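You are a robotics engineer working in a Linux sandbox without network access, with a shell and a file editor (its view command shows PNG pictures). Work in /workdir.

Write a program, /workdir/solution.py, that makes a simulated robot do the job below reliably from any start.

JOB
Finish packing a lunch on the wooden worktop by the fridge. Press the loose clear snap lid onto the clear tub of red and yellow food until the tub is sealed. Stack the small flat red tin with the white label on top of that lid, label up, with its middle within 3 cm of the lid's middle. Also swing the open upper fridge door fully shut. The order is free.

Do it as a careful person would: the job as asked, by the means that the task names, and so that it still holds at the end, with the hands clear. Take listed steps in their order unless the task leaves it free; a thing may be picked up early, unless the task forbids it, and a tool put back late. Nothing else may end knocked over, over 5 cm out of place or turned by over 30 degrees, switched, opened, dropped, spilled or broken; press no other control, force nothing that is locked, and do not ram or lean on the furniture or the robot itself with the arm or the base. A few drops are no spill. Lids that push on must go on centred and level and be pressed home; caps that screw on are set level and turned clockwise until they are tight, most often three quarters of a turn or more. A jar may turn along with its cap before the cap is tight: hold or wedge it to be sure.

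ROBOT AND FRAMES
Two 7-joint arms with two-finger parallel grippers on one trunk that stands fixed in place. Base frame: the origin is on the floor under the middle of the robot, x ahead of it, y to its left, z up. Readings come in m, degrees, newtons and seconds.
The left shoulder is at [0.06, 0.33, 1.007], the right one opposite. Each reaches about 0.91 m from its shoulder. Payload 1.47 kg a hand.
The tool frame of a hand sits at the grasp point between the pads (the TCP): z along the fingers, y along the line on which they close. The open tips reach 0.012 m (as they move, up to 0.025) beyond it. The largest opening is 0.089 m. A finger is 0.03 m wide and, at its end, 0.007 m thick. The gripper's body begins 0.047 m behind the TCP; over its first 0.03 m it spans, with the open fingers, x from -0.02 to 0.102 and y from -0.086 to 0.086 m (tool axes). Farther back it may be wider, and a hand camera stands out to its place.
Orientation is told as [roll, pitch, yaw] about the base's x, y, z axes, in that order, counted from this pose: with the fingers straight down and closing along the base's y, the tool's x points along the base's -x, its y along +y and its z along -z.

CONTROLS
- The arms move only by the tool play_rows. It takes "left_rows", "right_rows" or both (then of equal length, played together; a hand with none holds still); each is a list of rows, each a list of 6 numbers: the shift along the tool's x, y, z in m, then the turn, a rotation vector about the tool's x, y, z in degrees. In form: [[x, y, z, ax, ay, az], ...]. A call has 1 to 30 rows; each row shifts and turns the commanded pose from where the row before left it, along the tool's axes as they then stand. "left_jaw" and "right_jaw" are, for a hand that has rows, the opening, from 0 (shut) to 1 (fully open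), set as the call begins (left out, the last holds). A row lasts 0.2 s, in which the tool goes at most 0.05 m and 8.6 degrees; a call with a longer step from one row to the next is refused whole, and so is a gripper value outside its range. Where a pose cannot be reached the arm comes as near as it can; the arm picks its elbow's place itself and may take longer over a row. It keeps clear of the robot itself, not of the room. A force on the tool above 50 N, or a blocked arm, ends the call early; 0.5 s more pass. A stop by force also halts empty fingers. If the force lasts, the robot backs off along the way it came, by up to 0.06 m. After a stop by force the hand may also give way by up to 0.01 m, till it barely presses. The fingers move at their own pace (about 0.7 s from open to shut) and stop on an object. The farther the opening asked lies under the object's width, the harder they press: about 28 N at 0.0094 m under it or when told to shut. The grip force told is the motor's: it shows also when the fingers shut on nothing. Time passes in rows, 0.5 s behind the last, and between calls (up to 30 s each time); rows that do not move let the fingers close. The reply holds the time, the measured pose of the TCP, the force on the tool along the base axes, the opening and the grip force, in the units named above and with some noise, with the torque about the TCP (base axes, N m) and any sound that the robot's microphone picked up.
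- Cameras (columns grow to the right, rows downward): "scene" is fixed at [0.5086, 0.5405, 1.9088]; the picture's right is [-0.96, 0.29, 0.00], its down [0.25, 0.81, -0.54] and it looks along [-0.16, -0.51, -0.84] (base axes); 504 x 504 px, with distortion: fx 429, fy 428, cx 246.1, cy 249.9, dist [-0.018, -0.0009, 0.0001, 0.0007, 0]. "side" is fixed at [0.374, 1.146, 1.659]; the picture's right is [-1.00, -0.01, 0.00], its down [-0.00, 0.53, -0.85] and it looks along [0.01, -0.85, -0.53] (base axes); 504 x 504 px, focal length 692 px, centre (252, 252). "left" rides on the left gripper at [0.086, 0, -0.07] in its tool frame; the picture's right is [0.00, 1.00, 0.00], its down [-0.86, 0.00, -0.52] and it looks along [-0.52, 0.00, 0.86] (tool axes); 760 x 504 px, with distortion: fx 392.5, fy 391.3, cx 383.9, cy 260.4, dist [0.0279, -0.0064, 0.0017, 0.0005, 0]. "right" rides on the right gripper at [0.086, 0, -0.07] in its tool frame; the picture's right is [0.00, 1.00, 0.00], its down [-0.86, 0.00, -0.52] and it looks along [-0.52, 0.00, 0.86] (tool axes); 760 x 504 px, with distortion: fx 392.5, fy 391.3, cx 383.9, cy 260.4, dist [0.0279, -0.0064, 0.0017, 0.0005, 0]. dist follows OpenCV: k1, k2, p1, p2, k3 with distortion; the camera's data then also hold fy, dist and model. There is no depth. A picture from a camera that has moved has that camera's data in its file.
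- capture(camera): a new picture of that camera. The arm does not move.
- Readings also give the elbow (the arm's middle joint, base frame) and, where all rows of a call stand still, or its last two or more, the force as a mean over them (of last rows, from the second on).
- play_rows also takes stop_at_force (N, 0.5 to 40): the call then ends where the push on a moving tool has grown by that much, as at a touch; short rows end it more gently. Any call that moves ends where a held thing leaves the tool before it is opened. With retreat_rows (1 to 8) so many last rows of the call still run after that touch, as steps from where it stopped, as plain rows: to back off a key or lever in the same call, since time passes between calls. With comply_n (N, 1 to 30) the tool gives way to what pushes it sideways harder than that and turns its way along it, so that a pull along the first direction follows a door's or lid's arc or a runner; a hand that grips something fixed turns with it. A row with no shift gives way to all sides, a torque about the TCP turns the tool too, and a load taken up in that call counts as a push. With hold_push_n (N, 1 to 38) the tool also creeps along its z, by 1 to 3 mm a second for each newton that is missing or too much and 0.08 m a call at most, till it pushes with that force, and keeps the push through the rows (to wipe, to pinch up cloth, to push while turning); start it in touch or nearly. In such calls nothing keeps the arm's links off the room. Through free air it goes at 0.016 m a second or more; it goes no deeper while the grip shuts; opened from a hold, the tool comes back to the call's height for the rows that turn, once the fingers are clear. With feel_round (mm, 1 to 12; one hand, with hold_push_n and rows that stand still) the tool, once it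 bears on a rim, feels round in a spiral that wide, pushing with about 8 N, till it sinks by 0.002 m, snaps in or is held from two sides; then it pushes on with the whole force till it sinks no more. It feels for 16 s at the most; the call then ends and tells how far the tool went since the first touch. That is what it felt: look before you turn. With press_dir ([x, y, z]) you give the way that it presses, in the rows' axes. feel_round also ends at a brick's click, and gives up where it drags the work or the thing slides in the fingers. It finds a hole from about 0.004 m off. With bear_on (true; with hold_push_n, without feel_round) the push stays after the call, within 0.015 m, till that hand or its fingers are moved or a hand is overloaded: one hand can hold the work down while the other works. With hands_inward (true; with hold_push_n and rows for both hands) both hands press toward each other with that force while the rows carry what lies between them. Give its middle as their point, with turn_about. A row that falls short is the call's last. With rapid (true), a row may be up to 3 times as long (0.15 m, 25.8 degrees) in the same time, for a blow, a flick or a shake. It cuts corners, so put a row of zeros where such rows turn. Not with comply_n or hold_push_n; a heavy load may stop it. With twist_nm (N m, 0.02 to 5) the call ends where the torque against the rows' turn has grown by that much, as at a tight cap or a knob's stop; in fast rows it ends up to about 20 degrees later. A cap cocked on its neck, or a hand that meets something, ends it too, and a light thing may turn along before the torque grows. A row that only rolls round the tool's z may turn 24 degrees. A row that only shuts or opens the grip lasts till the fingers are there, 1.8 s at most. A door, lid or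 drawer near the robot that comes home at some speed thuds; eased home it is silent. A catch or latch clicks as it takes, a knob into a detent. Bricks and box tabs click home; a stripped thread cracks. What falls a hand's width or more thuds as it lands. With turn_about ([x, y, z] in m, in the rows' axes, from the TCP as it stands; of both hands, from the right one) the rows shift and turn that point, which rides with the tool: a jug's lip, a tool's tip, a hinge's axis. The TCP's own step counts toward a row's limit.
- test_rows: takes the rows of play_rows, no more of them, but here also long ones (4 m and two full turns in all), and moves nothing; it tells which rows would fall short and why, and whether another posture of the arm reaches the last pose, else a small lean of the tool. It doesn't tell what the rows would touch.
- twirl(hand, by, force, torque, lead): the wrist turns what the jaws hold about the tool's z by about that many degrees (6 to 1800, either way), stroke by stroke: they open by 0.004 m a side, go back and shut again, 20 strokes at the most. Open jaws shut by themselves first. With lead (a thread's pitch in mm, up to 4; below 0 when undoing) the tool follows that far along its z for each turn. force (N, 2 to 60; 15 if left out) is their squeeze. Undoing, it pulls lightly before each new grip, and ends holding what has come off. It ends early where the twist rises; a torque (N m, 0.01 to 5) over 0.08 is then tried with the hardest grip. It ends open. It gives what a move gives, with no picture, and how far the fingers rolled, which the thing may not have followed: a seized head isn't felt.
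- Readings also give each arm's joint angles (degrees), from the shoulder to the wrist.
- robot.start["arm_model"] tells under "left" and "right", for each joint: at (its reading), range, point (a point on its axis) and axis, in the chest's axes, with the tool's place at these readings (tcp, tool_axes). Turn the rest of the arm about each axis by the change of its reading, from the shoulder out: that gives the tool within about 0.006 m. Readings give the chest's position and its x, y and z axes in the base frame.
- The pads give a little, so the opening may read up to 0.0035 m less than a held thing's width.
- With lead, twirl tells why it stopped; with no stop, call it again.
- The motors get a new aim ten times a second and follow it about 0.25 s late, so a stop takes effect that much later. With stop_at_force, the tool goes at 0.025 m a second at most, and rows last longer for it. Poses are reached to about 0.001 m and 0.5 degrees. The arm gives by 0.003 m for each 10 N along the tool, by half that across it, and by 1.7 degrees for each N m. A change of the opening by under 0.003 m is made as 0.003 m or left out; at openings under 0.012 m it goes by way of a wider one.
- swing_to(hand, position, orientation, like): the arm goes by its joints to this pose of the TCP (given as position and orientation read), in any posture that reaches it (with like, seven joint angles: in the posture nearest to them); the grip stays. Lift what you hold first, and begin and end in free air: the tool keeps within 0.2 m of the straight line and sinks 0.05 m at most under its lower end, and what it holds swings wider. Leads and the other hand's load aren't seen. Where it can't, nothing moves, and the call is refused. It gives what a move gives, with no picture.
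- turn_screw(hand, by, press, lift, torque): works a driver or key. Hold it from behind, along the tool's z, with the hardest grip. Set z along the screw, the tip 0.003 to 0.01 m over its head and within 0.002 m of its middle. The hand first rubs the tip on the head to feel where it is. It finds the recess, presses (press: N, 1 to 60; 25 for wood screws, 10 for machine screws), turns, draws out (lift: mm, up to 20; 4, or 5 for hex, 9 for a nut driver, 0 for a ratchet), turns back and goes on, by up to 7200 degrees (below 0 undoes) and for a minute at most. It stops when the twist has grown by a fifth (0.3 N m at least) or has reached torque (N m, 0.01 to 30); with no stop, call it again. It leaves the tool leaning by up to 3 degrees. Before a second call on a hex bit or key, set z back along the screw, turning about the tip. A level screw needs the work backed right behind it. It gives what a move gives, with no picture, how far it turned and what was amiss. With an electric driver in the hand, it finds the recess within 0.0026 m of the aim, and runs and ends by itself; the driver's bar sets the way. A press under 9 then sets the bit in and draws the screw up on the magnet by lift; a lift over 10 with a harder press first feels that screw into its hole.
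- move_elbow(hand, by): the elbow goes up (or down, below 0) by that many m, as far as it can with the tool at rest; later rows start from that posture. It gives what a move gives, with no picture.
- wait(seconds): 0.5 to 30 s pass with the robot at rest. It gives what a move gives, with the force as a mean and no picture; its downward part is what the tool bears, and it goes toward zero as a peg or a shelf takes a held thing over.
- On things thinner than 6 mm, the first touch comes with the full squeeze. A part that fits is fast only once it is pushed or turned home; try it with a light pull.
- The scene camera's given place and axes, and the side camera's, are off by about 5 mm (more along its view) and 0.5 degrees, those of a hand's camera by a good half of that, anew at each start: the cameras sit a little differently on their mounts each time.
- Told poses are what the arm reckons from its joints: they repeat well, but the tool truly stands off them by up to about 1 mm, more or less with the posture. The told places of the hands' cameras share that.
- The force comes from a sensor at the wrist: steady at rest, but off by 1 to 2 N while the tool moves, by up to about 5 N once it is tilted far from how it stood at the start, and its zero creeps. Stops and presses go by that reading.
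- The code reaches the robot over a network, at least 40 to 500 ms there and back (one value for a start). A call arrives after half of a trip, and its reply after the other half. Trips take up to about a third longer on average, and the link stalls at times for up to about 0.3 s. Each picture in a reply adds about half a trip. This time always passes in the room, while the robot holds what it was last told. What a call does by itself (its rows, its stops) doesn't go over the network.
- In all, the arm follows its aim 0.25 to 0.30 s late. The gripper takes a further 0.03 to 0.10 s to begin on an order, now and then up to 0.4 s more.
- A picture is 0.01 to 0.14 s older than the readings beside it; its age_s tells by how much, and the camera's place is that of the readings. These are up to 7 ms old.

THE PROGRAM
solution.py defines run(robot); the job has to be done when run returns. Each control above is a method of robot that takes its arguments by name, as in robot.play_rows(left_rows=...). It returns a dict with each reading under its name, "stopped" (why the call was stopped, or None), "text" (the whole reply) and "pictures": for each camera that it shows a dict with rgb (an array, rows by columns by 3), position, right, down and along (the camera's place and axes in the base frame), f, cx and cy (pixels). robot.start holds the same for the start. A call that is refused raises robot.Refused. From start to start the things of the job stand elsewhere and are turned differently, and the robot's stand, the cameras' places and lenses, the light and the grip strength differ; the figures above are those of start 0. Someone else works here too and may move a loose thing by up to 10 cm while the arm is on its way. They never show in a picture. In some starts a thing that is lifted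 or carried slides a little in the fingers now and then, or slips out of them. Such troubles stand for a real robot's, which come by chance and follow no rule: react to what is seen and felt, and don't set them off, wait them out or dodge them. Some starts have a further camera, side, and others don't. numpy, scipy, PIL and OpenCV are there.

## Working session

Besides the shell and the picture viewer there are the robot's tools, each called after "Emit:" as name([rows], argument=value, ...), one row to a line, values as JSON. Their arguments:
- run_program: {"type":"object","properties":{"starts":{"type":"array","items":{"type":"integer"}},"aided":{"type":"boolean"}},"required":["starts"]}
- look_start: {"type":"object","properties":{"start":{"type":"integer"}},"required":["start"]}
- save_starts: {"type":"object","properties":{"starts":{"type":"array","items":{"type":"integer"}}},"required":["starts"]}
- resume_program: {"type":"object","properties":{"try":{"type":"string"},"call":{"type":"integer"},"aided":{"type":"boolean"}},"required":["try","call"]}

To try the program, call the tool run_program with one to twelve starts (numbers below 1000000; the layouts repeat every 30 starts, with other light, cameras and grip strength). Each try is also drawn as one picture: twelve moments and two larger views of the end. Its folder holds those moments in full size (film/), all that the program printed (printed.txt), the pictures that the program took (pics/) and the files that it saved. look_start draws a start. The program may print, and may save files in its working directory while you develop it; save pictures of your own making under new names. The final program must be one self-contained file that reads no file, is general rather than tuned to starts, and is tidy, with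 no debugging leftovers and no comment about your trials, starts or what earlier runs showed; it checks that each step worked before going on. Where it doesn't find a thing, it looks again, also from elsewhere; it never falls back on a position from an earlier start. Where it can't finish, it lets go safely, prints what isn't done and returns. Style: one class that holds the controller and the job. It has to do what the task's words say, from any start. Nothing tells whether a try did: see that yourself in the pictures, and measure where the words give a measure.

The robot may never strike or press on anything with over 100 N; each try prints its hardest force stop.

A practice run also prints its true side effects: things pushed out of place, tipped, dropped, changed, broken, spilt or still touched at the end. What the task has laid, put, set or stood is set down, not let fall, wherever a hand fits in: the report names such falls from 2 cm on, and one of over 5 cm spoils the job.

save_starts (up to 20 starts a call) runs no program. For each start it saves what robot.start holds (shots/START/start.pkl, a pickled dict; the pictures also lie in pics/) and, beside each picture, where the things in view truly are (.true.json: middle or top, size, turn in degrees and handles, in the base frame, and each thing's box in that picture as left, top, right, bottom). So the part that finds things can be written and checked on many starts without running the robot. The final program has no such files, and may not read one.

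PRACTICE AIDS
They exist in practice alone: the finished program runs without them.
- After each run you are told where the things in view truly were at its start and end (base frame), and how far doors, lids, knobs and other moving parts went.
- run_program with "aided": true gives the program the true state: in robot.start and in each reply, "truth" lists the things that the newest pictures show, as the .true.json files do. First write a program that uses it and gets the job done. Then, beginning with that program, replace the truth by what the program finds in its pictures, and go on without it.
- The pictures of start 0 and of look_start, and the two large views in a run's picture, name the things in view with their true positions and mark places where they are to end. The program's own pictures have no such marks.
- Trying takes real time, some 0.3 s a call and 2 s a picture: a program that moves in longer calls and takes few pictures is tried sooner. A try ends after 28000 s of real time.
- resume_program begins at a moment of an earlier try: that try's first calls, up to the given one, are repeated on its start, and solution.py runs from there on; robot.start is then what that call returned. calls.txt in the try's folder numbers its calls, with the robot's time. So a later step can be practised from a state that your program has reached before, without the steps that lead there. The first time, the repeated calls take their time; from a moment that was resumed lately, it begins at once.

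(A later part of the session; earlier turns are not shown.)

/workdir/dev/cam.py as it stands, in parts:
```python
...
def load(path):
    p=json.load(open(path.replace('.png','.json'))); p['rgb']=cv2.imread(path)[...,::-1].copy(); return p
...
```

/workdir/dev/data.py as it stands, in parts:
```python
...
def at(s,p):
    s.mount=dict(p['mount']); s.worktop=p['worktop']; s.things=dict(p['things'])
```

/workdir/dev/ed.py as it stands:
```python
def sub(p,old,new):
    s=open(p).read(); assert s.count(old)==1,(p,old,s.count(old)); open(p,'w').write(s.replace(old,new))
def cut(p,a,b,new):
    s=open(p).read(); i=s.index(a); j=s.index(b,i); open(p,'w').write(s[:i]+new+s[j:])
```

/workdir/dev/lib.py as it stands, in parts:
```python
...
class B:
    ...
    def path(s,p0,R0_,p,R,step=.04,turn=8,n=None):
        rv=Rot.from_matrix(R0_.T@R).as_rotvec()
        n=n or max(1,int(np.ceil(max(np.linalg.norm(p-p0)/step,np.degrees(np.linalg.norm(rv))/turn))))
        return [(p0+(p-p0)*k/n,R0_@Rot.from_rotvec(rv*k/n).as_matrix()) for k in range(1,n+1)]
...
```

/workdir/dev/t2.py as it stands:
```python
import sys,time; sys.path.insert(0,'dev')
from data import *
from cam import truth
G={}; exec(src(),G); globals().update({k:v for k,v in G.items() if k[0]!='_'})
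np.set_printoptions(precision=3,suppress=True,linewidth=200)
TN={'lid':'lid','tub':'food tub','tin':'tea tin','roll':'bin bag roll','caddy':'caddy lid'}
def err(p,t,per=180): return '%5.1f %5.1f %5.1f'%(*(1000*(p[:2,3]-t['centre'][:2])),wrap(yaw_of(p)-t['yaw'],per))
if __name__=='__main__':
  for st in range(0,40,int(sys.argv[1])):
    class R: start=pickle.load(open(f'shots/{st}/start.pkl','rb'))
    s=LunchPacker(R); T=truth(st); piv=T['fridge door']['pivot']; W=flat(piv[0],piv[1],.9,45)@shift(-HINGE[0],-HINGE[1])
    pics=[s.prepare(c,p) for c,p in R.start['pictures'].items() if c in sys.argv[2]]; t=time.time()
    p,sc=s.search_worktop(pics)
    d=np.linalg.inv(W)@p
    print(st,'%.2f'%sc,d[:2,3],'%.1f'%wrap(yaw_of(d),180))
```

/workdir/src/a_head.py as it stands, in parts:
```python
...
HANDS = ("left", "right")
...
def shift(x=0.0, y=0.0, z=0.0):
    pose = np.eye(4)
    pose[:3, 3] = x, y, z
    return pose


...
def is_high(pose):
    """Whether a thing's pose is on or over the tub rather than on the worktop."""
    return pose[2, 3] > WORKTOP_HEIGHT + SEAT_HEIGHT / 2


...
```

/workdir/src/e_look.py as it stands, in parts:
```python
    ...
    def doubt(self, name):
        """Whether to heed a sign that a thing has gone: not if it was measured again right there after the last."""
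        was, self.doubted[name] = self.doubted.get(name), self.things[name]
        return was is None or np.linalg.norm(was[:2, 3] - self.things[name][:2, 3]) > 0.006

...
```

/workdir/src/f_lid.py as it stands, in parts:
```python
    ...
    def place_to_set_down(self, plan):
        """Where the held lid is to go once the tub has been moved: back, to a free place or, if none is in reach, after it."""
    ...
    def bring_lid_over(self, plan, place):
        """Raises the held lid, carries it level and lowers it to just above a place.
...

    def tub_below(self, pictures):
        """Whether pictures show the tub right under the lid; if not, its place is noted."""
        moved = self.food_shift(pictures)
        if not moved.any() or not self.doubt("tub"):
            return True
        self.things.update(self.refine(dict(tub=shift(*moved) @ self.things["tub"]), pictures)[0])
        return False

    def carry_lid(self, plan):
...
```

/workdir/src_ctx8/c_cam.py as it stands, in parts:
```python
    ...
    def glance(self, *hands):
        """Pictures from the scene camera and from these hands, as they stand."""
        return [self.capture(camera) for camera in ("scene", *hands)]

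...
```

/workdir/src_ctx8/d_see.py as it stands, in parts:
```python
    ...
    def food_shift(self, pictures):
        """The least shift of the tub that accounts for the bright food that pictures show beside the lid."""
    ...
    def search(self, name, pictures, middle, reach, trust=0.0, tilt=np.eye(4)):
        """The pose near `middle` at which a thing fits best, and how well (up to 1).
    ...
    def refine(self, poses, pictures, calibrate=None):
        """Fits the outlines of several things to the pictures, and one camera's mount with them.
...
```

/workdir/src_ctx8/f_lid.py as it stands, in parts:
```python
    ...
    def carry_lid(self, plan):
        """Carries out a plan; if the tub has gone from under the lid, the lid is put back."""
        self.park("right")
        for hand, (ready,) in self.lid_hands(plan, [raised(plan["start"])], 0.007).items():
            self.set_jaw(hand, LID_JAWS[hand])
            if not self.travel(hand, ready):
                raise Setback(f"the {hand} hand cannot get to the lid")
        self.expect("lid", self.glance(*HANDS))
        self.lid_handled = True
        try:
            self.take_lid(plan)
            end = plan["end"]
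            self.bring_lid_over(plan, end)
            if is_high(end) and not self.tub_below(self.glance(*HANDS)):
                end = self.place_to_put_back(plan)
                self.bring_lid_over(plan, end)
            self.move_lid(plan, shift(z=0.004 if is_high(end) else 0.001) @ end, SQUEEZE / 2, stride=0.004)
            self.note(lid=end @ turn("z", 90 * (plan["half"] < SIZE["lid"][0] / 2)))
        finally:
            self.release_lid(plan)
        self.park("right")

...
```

```bash
cd /workdir && cat src/e_look.py src/g_tin.py; cat dev/w5.py dev/w19.py dev/spy.py build.sh
```

```text
    # ------------------------------------------------------------- looking

    def look(self, spot, side, distance, slant):
        """A picture of a spot from the left hand, as a list: empty if no view near that one is reached.

        `side` is counted from the worktop's x axis.
        """
        self.set_jaw("left", 0)
        side += yaw_of(self.worktop)
        views = [self.viewpoint(spot, side + aside, distance + back, slant + steeper)
                 for back in (0, 0.05) for steeper in (0, -12, 12) for aside in (0, 25, -25, 50, -50)]
        return [self.capture("left")] if self.travel("left", *views) else []

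    def see_worktop(self, pictures, middle, reach):
        """Keeps the worktop's pose, with its x axis away from the robot, if pictures show it; tells whether they do."""
        pose, score = self.search("worktop", pictures, middle, reach)
        if score > LEAST_SCORE["worktop"]:
            self.worktop = pose if pose[:2, 0] @ pose[:2, 3] > 0 else pose @ turn("z", 180)
        return score > LEAST_SCORE["worktop"]

    def find_worktop(self):
        """Finds the worktop roughly, turning the left hand's camera if need be."""
        pictures = []
        for _ in range(3):
            pictures += self.glance("left")
            if self.see_worktop(pictures, [0.5, 0.1, WORKTOP_HEIGHT], 0.4):
                return
            self.move({"left": [shift(-0.05, 0, 0.02) @ self.pose("left") @ turn("z", -35)]})
        raise Setback("the worktop was not found")

    def covered(self):
        """Whether the lid lies on the tub."""
        lid = self.things.get("lid")
        return lid is not None and is_level(lid) and is_high(lid)

    def top_of(self, name):
        return apply(self.things[name], [0, 0, SIZE[name][2]])

    def note(self, **poses):
        """Keeps where things are; a covered tub goes with its lid."""
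        self.things.update(poses)
        if self.covered():
            self.things["tub"] = shift(z=WORKTOP_HEIGHT - self.things["lid"][2, 3]) @ self.things["lid"]

    def find_leaning_lid(self, pictures):
        """The best pose and score for the lid with one edge on the worktop and the other on something.

        Among so many poses one fits a level lid well, too; so the score is marked down.
        """
        rough, _ = self.search("lid", pictures, self.worktop[:3, 3] + SEAT_HEIGHT / 2 * UP, 0.36, trust=0.3)
        pose, score = best_of(self.search("lid", pictures, [*rough[:2, 3], WORKTOP_HEIGHT + 0.075 * heading(tilt)[1]],
                                          0.04, trust=0.6, tilt=turn("z", side) @ turn("y", tilt))
                              for tilt in (12, 24, 36) for side in range(0, 360, 45))
        return pose, 0.8 * score

    def find_things(self, pictures):
        """Finds the things in pictures of the whole worktop, side by side or stacked; tells whether it found all."""
        middle = self.worktop[:3, 3]
        found = {name: self.search(name, pictures, middle, 0.36) for name in ("lid", "tub", "roll", "caddy")}
        if self.lid_handled:
            on_tub = self.search("lid", pictures, middle + SEAT_HEIGHT * UP, 0.36, trust=0.6)
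            found["lid"] = best_of([found["lid"], on_tub, self.find_leaning_lid(pictures)])
            if found["lid"] is on_tub:
                found["tub"] = on_tub
        found = {name: pose for name, (pose, score) in found.items() if score > LEAST_SCORE[name]}
        self.note(**found)
        sharp = {name: pose for name, pose in found.items() if name == "lid" or name == "tub" and not self.covered()}
        poses, _ = self.refine(dict(sharp, worktop=self.worktop), pictures, "left")
        self.worktop = poses.pop("worktop")
        self.note(**poses)
        self.align_scene(poses, pictures)
        places = [(middle, 0.36)]
        if "lid" in self.things:
            places.append((self.top_of("lid"), 0.07))
        tin, score = best_of(self.search("tin", pictures, *place) for place in places)
        if score > LEAST_SCORE["tin"]:
            self.note(tin=tin)
        return len(found) == 4 and score > LEAST_SCORE["tin"]

    def align_scene(self, poses, pictures):
        """Corrects the scene camera's mount, so that it shows things where the hand's pictures do."""
        scene = self.capture("scene")
        seen, score = self.search("worktop", [scene], self.worktop[:3, 3], 0.04)
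        if score > LEAST_SCORE["worktop"]:
            eye = shift(*(self.worktop - seen)[:3, 3]) @ self.camera_pose(scene)
            self.mount["scene"] = step_between(self.camera_pose(scene, np.zeros(6)), eye)
            self.refine(dict(poses, worktop=self.worktop), pictures + [scene], "scene")

    def survey(self):
        """Looks over the whole worktop, and again from elsewhere if a thing is missing."""
        if self.door_angle is not None:
            self.park("right")
        seen = False
        for views in SURVEY_VIEWS:
            pictures = [picture for x, y, side, slant in views
                        for picture in self.look(apply(self.worktop, [x, y, 0]), side, 0.40, slant)]
            if pictures and self.see_worktop(pictures, self.worktop[:3, 3], 0.15):
                seen, self.surveyed = True, self.find_things(pictures)
                if self.surveyed:
                    return
        if not seen:
            self.worktop = None
            raise Setback("the worktop is not where it seemed to be")

    def measure(self, *names):
        """Measures things exactly, each from close by and from two sides."""
        for sides in ((0, 240), (0, 240), (120, 300)):
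            close_ups = {}
            for name in names:
                if name not in self.things:
                    raise Setback(f"the {name} was not found")
                spot = self.things[name][:3, 3] + OUTLINE[name][3] * UP
                close_ups[name] = [picture for side in sides for picture in self.look(spot, side, 0.22, 6)]
                sides = sides[::-1]
            seen = {name: self.find_again(name, close_ups[name]) for name in names}
            if any(pose is None for pose in seen.values()):
                break
            if all(seen[name] is self.things[name] for name in names):
                seen, confirmed = self.refine(seen, sum(close_ups.values(), []), "left")
                if min(confirmed.values()) > 0.5:
                    return self.note(**seen)
            self.note(**seen)
        raise Setback(f"the {' or the '.join(names)} could not be measured")

    def find_again(self, name, pictures, within=0.012):
        """A thing's pose as pictures show it: the noted one itself if they agree with it, None if they show none."""
        was = self.things[name]
        pose, score = self.search(name, pictures, was[:3, 3], 0.12, trust=0.3 if name == "tin" else 0.6)
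        if (score > 0.1 and np.linalg.norm(pose[:2, 3] - was[:2, 3]) < within
                and abs(wrap(yaw_of(pose) - yaw_of(was), 180)) < 8):
            return was
        return pose if score > LEAST_SCORE[name] else None

    def expect(self, name, pictures, within=0.012):
        """Makes sure, just before a thing is touched, that it has not been moved."""
        if self.find_again(name, pictures, within) is not self.things[name] and self.doubt(name):
            raise Setback(f"the {name} is no longer where it was")

    def doubt(self, name):
        """Whether to heed a sign that a thing has gone: not if it was measured again right there after the last."""
        was, self.doubted[name] = self.doubted.get(name), self.things[name]
        return was is None or np.linalg.norm(was[:2, 3] - self.things[name][:2, 3]) > 0.006

    # ------------------------------------------------------------ the door

    def see_door(self, views):
        """The angle at which the door's pale lower edge stands out from the dark floor; None if it is at most ajar."""
        angles = np.arange(AJAR, 80, 0.5)
        points = [[(DOOR_WIDTH - back, -0.035, DOOR_BOTTOM + height) for back in np.linspace(0.02, 0.14, 10)]
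                  for height in (0.033, 0.011, -0.011, -0.033)]
        points = np.array([apply(self.door_frame(angle), points) for angle in angles])
        spot = apply(self.door_frame(25), [DOOR_WIDTH, 0, DOOR_BOTTOM + 0.06])
        for picture in (picture for view in views for picture in self.look(spot, *view)):
            light = self.sample(picture, picture["log"].mean(2), points)
            contrast = np.nan_to_num(light[:, :2].min(1) - light[:, 2:].max(1))
            contrast = np.clip(contrast, -0.5, 0.8).mean(1)
            if contrast.max() > 0.15:
                return float(angles[contrast > 0.8 * contrast.max()].mean())
        return None

    def door_path(self, angles):
        """The right hand's poses with its fingertips on the door's outer face at these angles."""
        ways = list(itertools.product((48, 58, 38), (175, 160, 190), (0, 180)))
        holds = [tool_pose([0, 0, 0, *(lean * heading(side)), side + camera]) @ shift(z=-tip_reach(0) - 0.006)
                 for lean, side, camera in ways]
        level = turn("z", yaw_of(self.worktop))
        spots = [shift(*apply(self.door_frame(angle), [0.535, DOOR_FACE, 0.24])) @ level for angle in angles]
        paths = np.array(spots)[None] @ np.array(holds)[:, None]
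        postures, able = self.postures("right", paths)
        for path, body in zip(paths[able], self.body("right", postures, 0)[able, :, :-FINGER_SPHERES]):
            if min(self.room_gap(spheres, [block(self.door_frame(angle), spans) for spans in DOOR])
                   for spheres, angle in zip(body, angles)) > 0.005:
                return list(path)
        raise Setback("the door's outer face is out of reach")

    def shut_door(self):
        self.door_angle = self.see_door(DOOR_VIEWS) or AJAR
        path = self.door_path(np.r_[np.linspace(self.door_angle + 5, 5, 10), -1.5])
        self.set_jaw("right", 0)
        if not self.travel("right", path[0]):
            raise Setback("no way leads round the door")
        self.heard = ""
        self.move({"right": path[1:-1]}, stride=0.015)
        for force in (10, 25, 40):
            self.move({"right": path[-1:]}, stride=0.004, stop_at_force=force)
            if "click" in self.heard:
                break
        tip = apply(np.linalg.inv(self.door_frame(0)) @ self.pose("right"), [0, 0, tip_reach(0)])
        home = "click" in self.heard or tip[1] < DOOR_FACE + 0.012
        self.move({"right": [path[-2], path[-3]]}, stride=0.02)
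        self.door_angle = 0.0
        self.park("right")
        if not home or self.see_door(DOOR_VIEWS[:1]):
            raise Setback("the door did not stay shut")

    def park(self, *hands):
        """Takes hands to places before their shoulders, out of each other's way."""
        for hand in hands:
            x, y, _ = self.arms[hand]["point"][1]
            self.travel(hand, *[tool_pose([x + ahead, y + aside * SIDE[hand], 1.17, 0, 0, side])
                                for ahead, aside in ((0.3, 0), (0.3, 0.1), (0.25, -0.1)) for side in (90, 270)])

    # ------------------------------------------------------------- the tin

    @staticmethod
    def astride_tin(quarter, lean):
        """A hand's pose with its fingers low on two sides of the tin, counted from the tin's foot."""
        width = SIZE["tin"][1 - quarter % 2]
        pose = turn("z", 90 * quarter) @ tool_pose([0, 0, 0, lean, 0, 0])
        pads = apply(pose, [0, 0, tip_reach(width) - 0.01])
        return shift(-pads[0], -pads[1], 0.004 - apply(pose, fingertips(width))[:, 2].min()) @ pose

    def plan_tin(self, tin, room=0.004):
        """The best hand and hold for taking the tin from a pose onto the lid; None if the fingers lack room."""
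        boxes = self.obstacles(without=("worktop", "tin") + (("lid", "tub") if is_high(tin) else ()))
        leans, spins = (0, 12, -12, 24, -24, 36, -36), (0, 30, -30, 60, -60)
        carries = [[raised(tin), tin @ shift(z=0.02), tin, raised(tin)] + between(raised(tin), raised(end), 5) + [end]
                   for end in (flat(*self.top_of("lid"), yaw_of(tin) + spin) for spin in spins)]
        best, best_merit = None, -np.inf
        for hand, quarter in itertools.product(HANDS, range(4)):
            width = SIZE["tin"][1 - quarter % 2]
            holds = np.array([self.astride_tin(quarter, lean) for lean in leans])
            paths = np.concatenate(np.array(carries)[None] @ holds[:, None, None])
            postures, able = self.postures(hand, paths)
            body = self.body(hand, postures, width + TIN_PLAY)
            beside = self.room_gap(body[:, :-1], boxes).min(1)
            gap = np.min([beside, self.own_gap(hand, body).min(1) + 0.01,
                          self.room_gap(body[:, :, :-FINGER_SPHERES], self.obstacles()).min(1)], axis=0)
            effort = np.add.outer(1.5e-4 * np.abs(leans), 1e-5 * np.abs(spins)).ravel()
            effort += 0.002 * (quarter % 2) + 0.003 * (hand == "right")
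            merit = np.where(able & (beside > room) & (gap > -0.004), np.minimum(gap, 0.012) - effort, -np.inf)
            if merit.max() > best_merit:
                lean, spin = divmod(merit.argmax(), len(spins))
                best = dict(hand=hand, width=width, hold=holds[lean], yaw=yaw_of(tin) + spins[spin])
                best_merit = merit.max()
        return best

    def get_at_tin(self):
        """A plan for taking the tin, which is first slid clear if it is hemmed in."""
        for _ in range(3):
            if plan := self.plan_tin(self.things["tin"]):
                return plan
            self.slide("tin", lambda tin: self.plan_tin(tin, room=0.012))
            self.measure("lid", "tin")
        raise Setback("the tin could not be slid clear")

    def holds_tin(self, plan):
        return abs(self.state[plan["hand"] + "_opening"] - plan["width"]) < 0.005

    def take_tin(self, plan):
        hand, tin = plan["hand"], self.things["tin"]
        self.park(HANDS[hand == "left"])
        self.set_jaw(hand, plan["width"] + TIN_PLAY)
        if not self.travel(hand, raised(tin) @ plan["hold"]):
            raise Setback(f"the {hand} hand cannot get to the tin")
        self.expect("tin", [self.capture(hand)], within=0.006)
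        if any(self.feel_way({hand: [tin @ shift(z=height) @ plan["hold"]]}) for height in (0.035, 0)):
            raise Setback("the fingers met something beside the tin")
        self.move({hand: [self.pose(hand)]}, jaws={hand: plan["width"] - 0.012}, rest=5)
        if not self.holds_tin(plan):
            raise Setback("the tin was not caught")

    def bring_tin_over(self, plan, place):
        """Raises the held tin and carries it level until it hangs over a place."""
        hand = plan["hand"]
        lifted = raised(self.pose(hand) @ np.linalg.inv(plan["hold"]))
        for poses in ([lifted], between(lifted, raised(place), 5)):
            stopped = self.move({hand: [pose @ plan["hold"] for pose in poses]}, stride=0.015)
            if stopped or not self.holds_tin(plan):
                raise Setback("the tin slipped out")

    def carry_tin(self, plan):
        """Takes the held tin over the lid's middle, following the lid if it is moved; or back, if the lid is lost."""
        for _ in range(3):
            place = flat(*self.top_of("lid"), plan["yaw"])
            self.bring_tin_over(plan, place)
            lid = self.find_again("lid", self.glance(plan["hand"]), within=0.016)
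            if lid is self.things["lid"] or lid is None and not self.doubt("lid"):
                return place
            if lid is None:
                break
            self.note(lid=lid)
        self.bring_tin_over(plan, self.things["tin"])
        raise Setback("the tub is no longer where it was")

    def release_tin(self, plan):
        """Sets the tin down, if it is still held, opens the hand and raises it."""
        hand = plan["hand"]
        if self.holds_tin(plan):
            self.lower(hand, 0, (self.pose(hand) @ np.linalg.inv(plan["hold"]))[2, 3] - WORKTOP_HEIGHT + 0.003)
        self.set_jaw(hand, plan["width"] + TIN_PLAY)
        self.move({hand: [shift(z=0.06) @ self.pose(hand)]}, stride=0.012)

    def tin_stacked(self):
        lid, tin = self.things["lid"], self.things["tin"]
        return tin[2, 3] > lid[2, 3] and np.linalg.norm(tin[:2, 3] - lid[:2, 3]) < 0.02

    def stack_tin(self):
        if not self.covered():
            raise Setback("the sealed tub was not found")
        self.measure("lid", "tin")
        if not self.tin_stacked():
            plan = self.get_at_tin()
            try:
                self.take_tin(plan)
                self.note(tin=self.carry_tin(plan))
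            finally:
                self.release_tin(plan)
            self.park("right")
        self.measure("tin", "lid")
        if not self.tin_stacked():
            raise Setback("the tin is not in the lid's middle")

    # ------------------------------------------------------------- the job

    def attempt(self, task, step, tries):
        """Runs a step until it works, looking everything over again after each setback."""
        for left in reversed(range(tries)):
            try:
                if self.worktop is None:
                    self.find_worktop()
                if not self.surveyed:
                    self.survey()
                step()
                return True
            except (Setback, self.robot.Refused) as trouble:
                self.surveyed = False
                print(f"{'Setback' if left else 'NOT DONE'} ({task}): {trouble}")
        return False

    def run(self):
        self.attempt("shut the fridge door", self.shut_door, 3)
        if self.attempt("seal the tub", self.seal_tub, 7):
            self.attempt("stack the tin", self.stack_tin, 5)
        else:
            print("NOT DONE (stack the tin): the tub is not sealed")
        self.attempt("take the hands clear", lambda: self.park(*HANDS), 2)


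def run(robot):
    LunchPacker(robot).run()
def run(robot):
    r,s=spy(robot); t0=time.time()
    old=s.get_at_tin
    def pt():
        q=old(); r.note('   # tin plan',q['hand'],q['width'],tool_numbers(q['hold'])[3:].round()); return q
    s.get_at_tin=pt
    try: s.run()
    finally:
        r.note('END real %.0f s'%(time.time()-t0))
        pickle.dump(dict(start=dict(robot.start),log=r.log,truth=r.T),open('data.pkl','wb'))
def run(robot):
    r,s=spy(robot); from_truth(r,s); rng=np.random.default_rng(int(1e4*abs(robot.start['left_position'][2]))+3)
    s.door_angle=35.; s.park('right'); s.survey()
    old=s.plan_to_tub; cr=s.crowding; fp=s.free_places; ps=s.place_to_set_down; first=[1]
    def fake():
        if not first: return old()
        first.pop(); s.measure('lid','tub'); true=s.things['tub']
        for _ in range(40):
            s.things['tub']=shift(*(rng.uniform(.05,.09)*heading(rng.uniform(0,360))))@true@turn('z',rng.normal(0,2))
            plan,m=s.plan_carry(s.things['lid'],s.things['tub']@shift(z=SEAT_HEIGHT))
            if m>0.002 and s.rate_carry(plan['end'],shift(*(true-s.things['tub'])[:3,3])@plan['end'],plan['half'],plan['ways'])[1]>0: break
        print('fake',(1000*(s.things['tub']-true)[:2,3]).round()); return plan
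    def follow(plan):
        s.crowding=lambda *a:1; s.free_places=lambda:[]
        e=ps(plan); s.crowding=cr; s.free_places=fp; t=r.T['food tub']
        print('follow',is_high(e),(1000*(e[:2,3]-t['centre'][:2])).round(),'%.0f'%wrap(yaw_of(e)-t['yaw'],90)); return e
    s.plan_to_tub=fake; s.place_to_set_down=follow
    try: print(s.attempt('seal',s.seal_tub,4))
    finally: pickle.dump(dict(start=dict(robot.start),log=r.log,truth=r.T),open('data.pkl','wb'))


import pickle,time,traceback
class Spy:
    def __init__(s,robot): s.r=robot; s.start=robot.start; s.Refused=robot.Refused; s.log=[]; s.T={t['name']:t for t in robot.start.get('truth') or []}; s.f=open('log.txt','w'); s.n=0; s.p=None
    def note(s,*a): print(*a,file=s.f,flush=True)
    def __getattr__(s,k):
        def f(**a):
            import sys
            who='>'.join(x.name for x in traceback.extract_stack()[:-1] if x.name not in ('call','run','f','<module>','<listcomp>','wrapped') and x.filename==traceback.extract_stack()[-1].filename)
            s.n+=1
            try: o=getattr(s.r,k)(**a)
            except s.Refused as e: s.note(s.n,who,k,'REFUSED',e); raise
            for t in o.get('truth') or []: s.T[t['name']]=t
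            if k=='capture':
                c=a['camera']; p=dict(o['pictures'][c]); p['rgb']=cv2.imencode('.png',p['rgb'])[1]
                p.update(camera=c,tag=who,n=s.n,joints={h:s.p.joints(h) for h in HANDS},opening={h:s.p.state[h+'_opening'] for h in HANDS},grip={h:s.p.state[h+'_grasp_force'] for h in HANDS},tool={h:s.p.pose(h) for h in HANDS},truth=dict(s.T),things=dict(s.p.things),worktop=s.p.worktop,mount=dict(s.p.mount)); s.log.append(p)
                s.note(s.n,who,c,*['%s %s %s t%s %s'%(n,t['centre'],t.get('yaw'),t.get('tilt'),t.get('foot_top_z')) for n,t in s.T.items() if n in ('lid','food tub','tea tin')])
            else:
                hs=[h for h in HANDS if h+'_rows' in a or a.get('hand')==h or k=='wait']
                s.note(s.n,'t%.0f'%o['t'],who,k,{x:y for x,y in a.items() if x in('stop_at_force','hold_push_n')} or '',*['%s %s F%s o%.4f'%(h[0],o[h+'_position'],o[h+'_contact_force'],o[h+'_opening']) for h in hs],o['stopped'] or '',o.get('heard') or '', ('dq %.0f'%np.abs(np.array(o[a['hand']+'_joint angles'])-a['like']).max()) if k=='swing_to' else '')
            return o
        return f
def spy(robot):
    np.set_printoptions(precision=4,suppress=True,linewidth=200)
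    r=Spy(robot); s=LunchPacker(r); r.p=s
    def wrapf(name,show):
        old=getattr(s,name)
        def wrapped(*a,**k):
            v=old(*a,**k); r.note('   #',name,show(a,v)); return v
        setattr(s,name,wrapped)
    wrapf('search',lambda a,v:'%s %s %.1f score %.2f'%(a[0],v[0][:3,3],yaw_of(v[0]),v[1]))
    wrapf('refine',lambda a,v:' '.join('%s %s %.1f c%.2f'%(n,p[:3,3],yaw_of(p),v[1][n]) for n,p in v[0].items()))
    wrapf('see_door',lambda a,v:v)
    old=s.carry_lid
    def wrapped(p): r.note('   # plan half',p['half'],'psi %.0f>%.0f'%(yaw_of(p['start']),yaw_of(p['end'])),p['end'][:3,3],*[tool_numbers(p['holds'][h])[3:].round() for h in HANDS]); return old(p)
    s.carry_lid=wrapped
    return r,s
TN={'lid':'lid','tub':'food tub','tin':'tea tin','roll':'bin bag roll','caddy':'caddy lid'}
def from_truth(r,s):
    s.capture('scene'); T=r.T; piv=T['fridge door']['pivot']
    s.worktop=flat(piv[0],piv[1],.9,45)@shift(-HINGE[0],-HINGE[1]); s.door_angle=T['fridge door']['now']
    s.things={n:flat(*T[TN[n]]['centre'][:2],T[TN[n]]['foot_top_z'][0] if n=='lid' else .9,T[TN[n]]['yaw']) for n in TN if TN[n] in T}
#!/bin/sh
cd /workdir; (cat src/*.py | sed '/^def run(robot):/,$d'; cat dev/spy.py dev/${1:-w5}.py) > solution.py; python -m py_compile solution.py
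```

```bash
cd /workdir && cat dev/t60.py; ls; ls -d tries/063* 2>/dev/null || ls -d */063* ; cat dev/lg.sh dev/ev.sh
```

```text
from t2 import *
import glob,re,os
cases=[]
for f in sorted(glob.glob('runs/0[3-6]*/log.txt')):
    run=f.split('/')[1]
    if int(run[:3])<38 or not os.path.exists(f[:-7]+'data.pkl'): continue
    L=open(f).read().split('\n')
    for i,l in enumerate(L):
        if re.search(r'carry_lid>glance>capture scene',l) and 'move_lid' in L[i-1]:
            m=re.search(r'food tub (\[.*?\]) (\S+) t(\d+).* lid (\[.*?\]) (\S+) t(\d+)',L[i+2])
            if m and np.hypot(*np.subtract(eval(m[1]),eval(m[4]))[:2])>.02: cases.append((run,int(l.split()[0])))
print(len(cases)); pickle.dump(cases,open('/tmp/cases.pkl','wb'))
for run,n in cases:
    s,pics=load(G,run,lambda p:n<=p['n']<=n+2); at(s,pics[0]); t=pics[2]['truth']['food tub']
    d=s.food_shift(pics); rough=shift(*d)@s.things['tub']
    pose,sc=s.search('tub',pics,rough[:3,3],0.03,trust=.6)
    P,c=s.refine(dict(tub=rough),pics)
    print(run,n,'move',(1000*(t['centre'][:2]-s.things['tub'][:2,3])).round(),'| rough',err(rough,t),'| search',err(pose,t),'%.2f'%sc,'| refine',err(P['tub'],t),c['tub'],flush=True)
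__pycache__
build.sh
dev
pics
runs
shots
solution.py
src
src_ctx3
src_ctx6
src_ctx7
src_ctx8
start0
v
runs/063_start337
runs/063_start339
runs/063_start346
runs/063_start348
runs/063_start352
runs/063_start356
runs/063_start357
runs/063_start363
#!/bin/sh
# lg.sh run from to : compact log without swings
awk -v a=$2 -v b=$3 '{ if ($1 ~ /^[0-9]+$/) n=$1; if (n>=a && n<=b) print }' /workdir/runs/$1/log.txt | grep -v 'swing_to  *[lr] .*o0.[0-9]*   dq' | sed 's/attempt>//; s/seal_tub>//; s/stack_tin>//; s/carry_lid>//; s/>move play_rows//; s/food tub/tub/; s/tea tin/tin/; s/ \[0.9, 0.9[0-9]*\]//g; s/, /,/g; s/stopped in row/STOP/; s/>capture//; s/: the force on the tool changed.*//' | cut -c1-${4:-170}
#!/bin/sh
# ev.sh run : one line per event, with the truth whenever it has changed
python - $1 <<'P'
import sys,re
last=None; lastop=None
for l in open('/workdir/runs/%s/log.txt'%sys.argv[1]):
    l=l.rstrip(); w=l.split()
    if not w: continue
    if l.startswith('   #'):
        if w[1] in('plan','DROP'): print(l[:110])
        continue
    m=re.search(r'food tub (\[.*?\]) (\S+) t(\d+).* lid (\[.*?\]) (\S+) t(\d+)',l)
    if m:
        k=m.groups()
        if k!=last and 'tub_below' not in l: print('      %s tub %s %s lid %s %s t%s'%(w[0],k[0][:-8]+']',k[1],k[3],k[4],k[5]))
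        last=k
    op=re.findall(r'survey|take_lid|release_lid|topple_lid|slide|rub_lid|push_lid|take_tin|release_tin|shut_door',l)
    if op and op[-1]!=lastop and 'swing' not in l: lastop=op[-1]; print(w[0],lastop,end=' ')
    if 'snap' in l: print('SNAP',end=' ')
print()
P
```

```bash
cd /workdir && cat dev/t2.py; for r in 063_start357 063_start363; do grep -v '^ ' runs/$r/printed.txt | head; dev/ev.sh $r; done
```

```text
import sys,time; sys.path.insert(0,'dev')
from data import *
from cam import truth
G={}; exec(src(),G); globals().update({k:v for k,v in G.items() if k[0]!='_'})
np.set_printoptions(precision=3,suppress=True,linewidth=200)
TN={'lid':'lid','tub':'food tub','tin':'tea tin','roll':'bin bag roll','caddy':'caddy lid'}
def err(p,t,per=180): return '%5.1f %5.1f %5.1f'%(*(1000*(p[:2,3]-t['centre'][:2])),wrap(yaw_of(p)-t['yaw'],per))
if __name__=='__main__':
  for st in range(0,40,int(sys.argv[1])):
    class R: start=pickle.load(open(f'shots/{st}/start.pkl','rb'))
    s=LunchPacker(R); T=truth(st); piv=T['fridge door']['pivot']; W=flat(piv[0],piv[1],.9,45)@shift(-HINGE[0],-HINGE[1])
    pics=[s.prepare(c,p) for c,p in R.start['pictures'].items() if c in sys.argv[2]]; t=time.time()
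    p,sc=s.search_worktop(pics)
    d=np.linalg.inv(W)@p
    print(st,'%.2f'%sc,d[:2,3],'%.1f'%wrap(yaw_of(d),180))
fake [50.  4.]
follow True [ 9. 12.] -1
Setback (seal): the lid was not caught between the hands
Setback (seal): the lid was not caught between the hands
Setback (seal): the lid did not go on
True
      1 tub [0.494, 0.119] -104.0 lid [0.332, 0.262, 0.905] 45.0 t0
6 survey    # plan half 0.062 psi 135>164 [0.545  0.1234 0.9488] [ -0.  -0. 180.] [-11.  35. -90.]
36 take_lid       52 tub [0.494, 0.119] -104.0 lid [0.545, 0.124, 0.962] 75.0 t0
      61 tub [0.494, 0.119] -104.0 lid [0.503, 0.133, 0.963] 76.0 t0
65 release_lid       74 tub [0.494, 0.119] -104.0 lid [0.503, 0.134, 0.957] 77.0 t4
   # plan half 0.09 psi 76>74 [0.3858 0.2647 0.9   ] [-0. -0.  0.] [-3. -0. 90.]
92 take_lid 97 release_lid 105 survey       108 tub [0.496, 0.122] -104.0 lid [0.503, 0.134, 0.957] 76.0 t4
126 rub_lid 132 push_lid       147 tub [0.493, 0.091] -103.0 lid [0.501, 0.104, 0.957] 78.0 t4
   # plan half 0.09 psi 78>57 [0.4085 0.2615 0.9   ] [-0. -0.  0.] [-3. -0. 90.]
167 take_lid 172 release_lid 178 survey       182 tub [0.494, 0.091] -103.0 lid [0.501, 0.105, 0.957] 78.0 t3
200 rub_lid 206 push_lid       220 tub [0.488, 0.057] -101.0 lid [0.496, 0.072, 0.957] 80.0 t4
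   # plan half 0.09 psi 79>16 [0.3912 0.2246 0.9   ] [-0. -0.  0.] [-19.  -0.  90.]
238 take_lid 256 release_lid 261 survey       264 tub [0.489, 0.058] -101.0 lid [0.392, 0.222, 0.905] 17.0 t0
   # plan half 0.09 psi 17>79 [0.4891 0.058  0.9488] [-0. -0.  0.] [-19.  -0.  90.]
289 take_lid       305 tub [0.489, 0.058] -101.0 lid [0.487, 0.056, 0.965] 78.0 t1
309 release_lid       316 tub [0.489, 0.058] -101.0 lid [0.487, 0.057, 0.956] 78.0 t2
326 rub_lid 327 push_lid SNAP 
fake [ 23. -48.]
follow True [ 7. -6.] -0
Setback (seal): the lid did not go on
True
      1 tub [0.473, 0.319] -136.0 lid [0.297, 0.368, 0.905] 45.0 t0
6 survey    # plan half 0.062 psi 135>132 [0.4969 0.2712 0.9488] [-0. -0.  0.] [ -3.  22. -90.]
38 take_lid       53 tub [0.473, 0.319] -136.0 lid [0.497, 0.271, 0.962] 42.0 t0
      62 tub [0.473, 0.319] -136.0 lid [0.481, 0.313, 0.963] 44.0 t0
66 release_lid       75 tub [0.473, 0.319] -136.0 lid [0.479, 0.314, 0.955] 44.0 t4
84 rub_lid 90 push_lid       105 tub [0.469, 0.313] -135.0 lid [0.478, 0.307, 0.955] 46.0 t4
   # plan half 0.062 psi 135>119 [0.3206 0.3947 0.9   ] [-0. -0.  0.] [ -3.  35. -90.]
121 take_lid 136 release_lid 144 survey       148 tub [0.474, 0.308] -134.0 lid [0.319, 0.396, 0.905] 28.0 t0
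   # plan half 0.062 psi 118>136 [0.475  0.3085 0.9488] [-0. -0.  0.] [-3. 35. 90.]
178 take_lid       192 tub [0.474, 0.308] -134.0 lid [0.475, 0.309, 0.963] 46.0 t0
196 release_lid       206 tub [0.473, 0.31] -134.0 lid [0.473, 0.31, 0.953] 46.0 t0
215 rub_lid 216 push_lid SNAP 
```

```bash
cd /workdir && cat > dev/t61.py <<'E'
from t2 import *
import glob,re,os
for f in sorted(glob.glob('runs/063*/log.txt')):
    run=f.split('/')[1]
    L=open(f).read().split('\n'); ns=[]
    for i,l in enumerate(L):
        if re.search(r'carry_lid>glance>capture scene',l) and 'move_lid' in L[i-1]: ns.append(int(l.split()[0]))
    for n in ns[:2]:
        s,pics=load(G,run,lambda p:n<=p['n']<=n+2); at(s,pics[0]); t=pics[2]['truth']['food tub']
        d=s.food_shift(pics); rough=shift(*d)@s.things['tub']
        pose,sc=s.search('tub',pics,rough[:3,3],0.03,trust=.6)
        P,c=s.refine(dict(tub=rough),pics)
        Q,c2=s.refine(dict(tub=pose),pics)
        print(run,n,'noted',err(s.things['tub'],t),'| rough',err(rough,t),'| search',err(pose,t),'%.2f'%sc,'| refine',err(P['tub'],t),c['tub'],'| s+r',err(Q['tub'],t),c2['tub'],flush=True)
E
python dev/t61.py; python dev/t60.py
```

```text
063_start337 53 noted   3.9 -73.3  -1.4 | rough   3.9  -3.3  -1.4 | search   0.9  -3.3  -1.6 0.31 | refine  -2.0   2.6   0.2 0.44 | s+r  -2.0   2.6   0.3 0.45
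063_start337 62 noted  -2.0   2.6   0.2 | rough  -2.0   2.6   0.2 | search -35.0  20.6  10.0 -0.04 | refine  -2.4   2.3   0.6 0.04 | s+r -33.8  22.0  12.2 0.09
063_start339 55 noted -67.0 -14.1   2.8 | rough  -7.0   5.9   2.8 | search  -1.0  -0.1  -0.5 0.47 | refine  -0.8   1.5   0.0 0.56 | s+r  -2.0   0.9   0.5 0.59
063_start339 64 noted  -0.8   1.5   0.0 | rough  -0.8   1.5   0.0 | search  14.2 -10.5  -2.8 -0.04 | refine  -2.3   1.2  -0.7 0.32 | s+r   1.9 -10.8  -1.5 0.1
063_start346 91 noted  -0.9  -0.4   0.5 | rough  -0.9  -0.4   0.5 | search  -9.9 -30.4  -0.2 0.01 | refine  -1.1  -0.1   0.4 0.45 | s+r  -0.3 -32.8   6.9 0.19
063_start348 49 noted -38.8  32.1  -1.6 | rough  -8.8   2.1  -1.6 | search  -8.8  -0.9  -6.7 0.05 | refine  -7.5  -3.3   0.2 0.31 | s+r  -8.1  -3.3   0.1 0.3
063_start348 58 noted  -7.5  -3.3   0.2 | rough  -7.5  -3.3   0.2 | search  10.5  20.7   0.3 0.01 | refine   2.6  -3.4   0.4 0.28 | s+r  12.6  13.7   5.9 0.0
063_start352 55 noted  10.2 -89.8   2.5 | rough  -9.8 -19.8   2.5 | search  -3.8  -4.8  -1.2 0.52 | refine -14.9 -13.1   0.4 0.31 | s+r  -0.1  -0.9   0.4 0.49
063_start352 65 noted -14.9 -13.1   0.4 | rough  -4.9  -3.1   0.4 | search  25.1  17.9 -84.9 0.08 | refine   0.5  -1.4   3.5 0.43 | s+r  19.8  14.3  89.9 0.21
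063_start356 51 noted  36.6 -35.7   0.8 | rough  -3.4  -5.7   0.8 | search  -9.4  -5.7  -2.2 0.15 | refine  -5.7  -3.1  -2.5 0.27 | s+r  -9.0  -6.1  -2.8 0.26
063_start356 60 noted  -5.7  -3.1  -2.5 | rough  -5.7  -3.1  -2.5 | search -35.7   2.9  88.4 0.07 | refine  -7.2  -1.6   0.0 0.18 | s+r -37.3   4.5  89.7 0.24
063_start357 52 noted  51.0   4.4  -2.0 | rough  11.0  14.4  -2.0 | search  -1.0  -0.6   0.7 0.10 | refine   8.8  12.4  -1.1 0.31 | s+r  -0.0   1.1   0.1 0.84
063_start357 61 noted   8.8  12.4  -1.1 | rough   8.8  12.4  -1.1 | search  -3.2   0.4   0.7 0.02 | refine   0.0   1.0  -0.3 0.43 | s+r   0.1   1.0  -0.2 0.43
063_start363 53 noted  23.9 -47.8  -2.2 | rough  13.9  -7.8  -2.2 | search  28.9  25.2   4.8 0.11 | refine   7.3  -6.4  -0.2 0.38 | s+r  25.6  26.3   4.3 0.2
063_start363 62 noted   7.3  -6.4  -0.2 | rough   7.3  -6.4  -0.2 | search  28.3  26.6   2.5 0.04 | refine   1.7  -1.4  -0.6 0.45 | s+r  36.4  31.7  -1.8 0.3
25
046_start183 60 move [-59. -72.] | rough  -0.9  12.1   0.4 | search -33.9   9.1  86.1 0.21 | refine   2.6   0.7   1.0 0.29
046_start186 57 move [ 36. -43.] | rough  -6.3   3.0  -0.5 | search -12.3  -9.0   0.5 0.15 | refine  -3.8  -1.1  -2.0 0.3
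046_start191 77 move [-55.  81.] | rough  -5.2 -11.4   1.3 | search   0.8  -2.4  -1.1 0.61 | refine   0.6  -0.5   0.1 0.62
058_start290 64 move [52. -1.] | rough  -1.6   0.7  -0.4 | search  -1.6   0.7   0.2 0.12 | refine  -1.6   0.9   0.2 0.66
058_start292 67 move [  9. -64.] | rough   0.7  13.9   0.3 | search   0.7   1.9   1.1 0.08 | refine   0.1   1.8  -0.4 0.4
058_start293 59 move [-27.  68.] | rough   7.1   1.9   0.4 | search   1.1  -1.1   0.9 0.39 | refine  -0.7  -1.5   0.8 0.68
058_start295 63 move [57. 24.] | rough  -6.8  -3.7   0.1 | search  23.2  29.3   6.1 -0.00 | refine  -0.5   0.0  -0.4 0.47
058_start297 59 move [-25.  86.] | rough   4.8 -15.8   1.0 | search  -1.2  -0.8  -0.7 0.42 | refine  -2.1 -13.9   0.1 0.35
059_start301 63 move [ 49. -19.] | rough  -9.0   9.0   0.2 | search -27.0 -12.0 -88.7 0.03 | refine   2.5   8.4  -0.1 0.37
059_start307 66 move [ 46. -27.] | rough   4.1   7.4   0.3 | search   4.1   4.4  -8.5 0.12 | refine   1.2   1.9  -0.3 0.53
059_start310 103 move [ 67. -19.] | rough  -6.9   8.9   0.4 | search  -3.9  -0.1   1.8 0.08 | refine   0.7   2.5   0.0 0.41
060_start307 66 move [76.  2.] | rough -25.8 -12.5  -0.7 | search  -7.8  -9.5   2.1 0.23 | refine -23.0 -16.7  -5.4 0.21
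060_start313 65 move [42. 51.] | rough  -2.2  -1.1  -0.7 | search  -5.2  -7.1  -1.0 0.36 | refine   3.3   3.6  -1.0 0.6
062_start325 61 move [-1. 54.] | rough  -8.8 -13.9   0.1 | search  -2.8  -1.9  -0.9 0.23 | refine -11.5 -11.1  -0.4 0.31
062_start327 60 move [45. 35.] | rough  -5.3 -14.8  -0.2 | search  -2.3  -8.8  -1.7 0.22 | refine  -3.1 -15.3   0.4 0.28
062_start333 63 move [-59.  57.] | rough  -0.9  -7.4  -4.5 | search  -6.9  -7.4  -2.5 0.28 | refine   4.4  -1.9  -1.0 0.26
062_start338 61 move [-13. -76.] | rough   2.6   6.1   1.1 | search  -3.4   0.1  -1.5 0.31 | refine  -0.8   1.9   1.1 0.53
063_start337 53 move [-4. 73.] | rough   3.9  -3.3  -1.4 | search   0.9  -3.3  -1.6 0.31 | refine  -2.0   2.6   0.2 0.44
063_start339 55 move [67. 14.] | rough  -7.0   5.9   2.8 | search  -1.0  -0.1  -0.5 0.47 | refine  -0.8   1.5   0.0 0.56
063_start348 49 move [ 39. -32.] | rough  -8.8   2.1  -1.6 | search  -8.8  -0.9  -6.7 0.05 | refine  -7.5  -3.3   0.2 0.31
063_start352 55 move [-10.  90.] | rough  -9.8 -19.8   2.5 | search  -3.8  -4.8  -1.2 0.52 | refine -14.9 -13.1   0.4 0.31
063_start352 65 move [15. 13.] | rough  -4.9  -3.1   0.4 | search  25.1  17.9 -84.9 0.08 | refine   0.5  -1.4   3.5 0.43
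063_start356 51 move [-37.  36.] | rough  -3.4  -5.7   0.8 | search  -9.4  -5.7  -2.2 0.15 | refine  -5.7  -3.1  -2.5 0.27
063_start357 52 move [-51.  -4.] | rough  11.0  14.4  -2.0 | search  -1.0  -0.6   0.7 0.10 | refine   8.8  12.4  -1.1 0.31
063_start363 53 move [-24.  48.] | rough  13.9  -7.8  -2.2 | search  28.9  25.2   4.8 0.11 | refine   7.3  -6.4  -0.2 0.38
```

```bash
cd /workdir && cp -r src src_ctx9 && python - <<'E'
import sys; sys.path.insert(0,'dev')
from ed import *
sub('src/f_lid.py','''    def tub_below(self, pictures):
        """Whether pictures show the tub right under the lid; if not, its place is noted."""
        moved = self.food_shift(pictures)
        if not moved.any() or not self.doubt("tub"):
            return True
        self.things.update(self.refine(dict(tub=shift(*moved) @ self.things["tub"]), pictures)[0])
        return False
''','''    def track_tub(self, pictures):
        """Notes the tub's place from pictures that show it beside the lid or through it."""
        rough = shift(*self.food_shift(pictures)) @ self.things["tub"]
        self.things.update(self.refine(dict(tub=rough), pictures)[0])

    def tub_below(self, pictures):
        """Whether pictures show the tub right under the lid; if not, its place is noted."""
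        if not self.food_shift(pictures).any() or not self.doubt("tub"):
            return True
        self.track_tub(pictures)
        return False

    def divert_lid(self, plan):
        """Brings the held lid over another place once the tub has been moved, and tells that place."""
        for following in range(3):
            if following:
                self.track_tub(self.glance(*HANDS))
            end = self.place_to_set_down(plan)
            self.bring_lid_over(plan, end)
            if not is_high(end):
                break
        return end
''')
sub('src/f_lid.py','''            for _ in range(3):
                if not is_high(end) or self.tub_below(self.glance(*HANDS)):
                    break
                end = self.place_to_set_down(plan)
                self.bring_lid_over(plan, end)
''','''            if is_high(end) and not self.tub_below(self.glance(*HANDS)):
                end = self.divert_lid(plan)
''')
E
./build.sh w19
```

```text
(no output)
```

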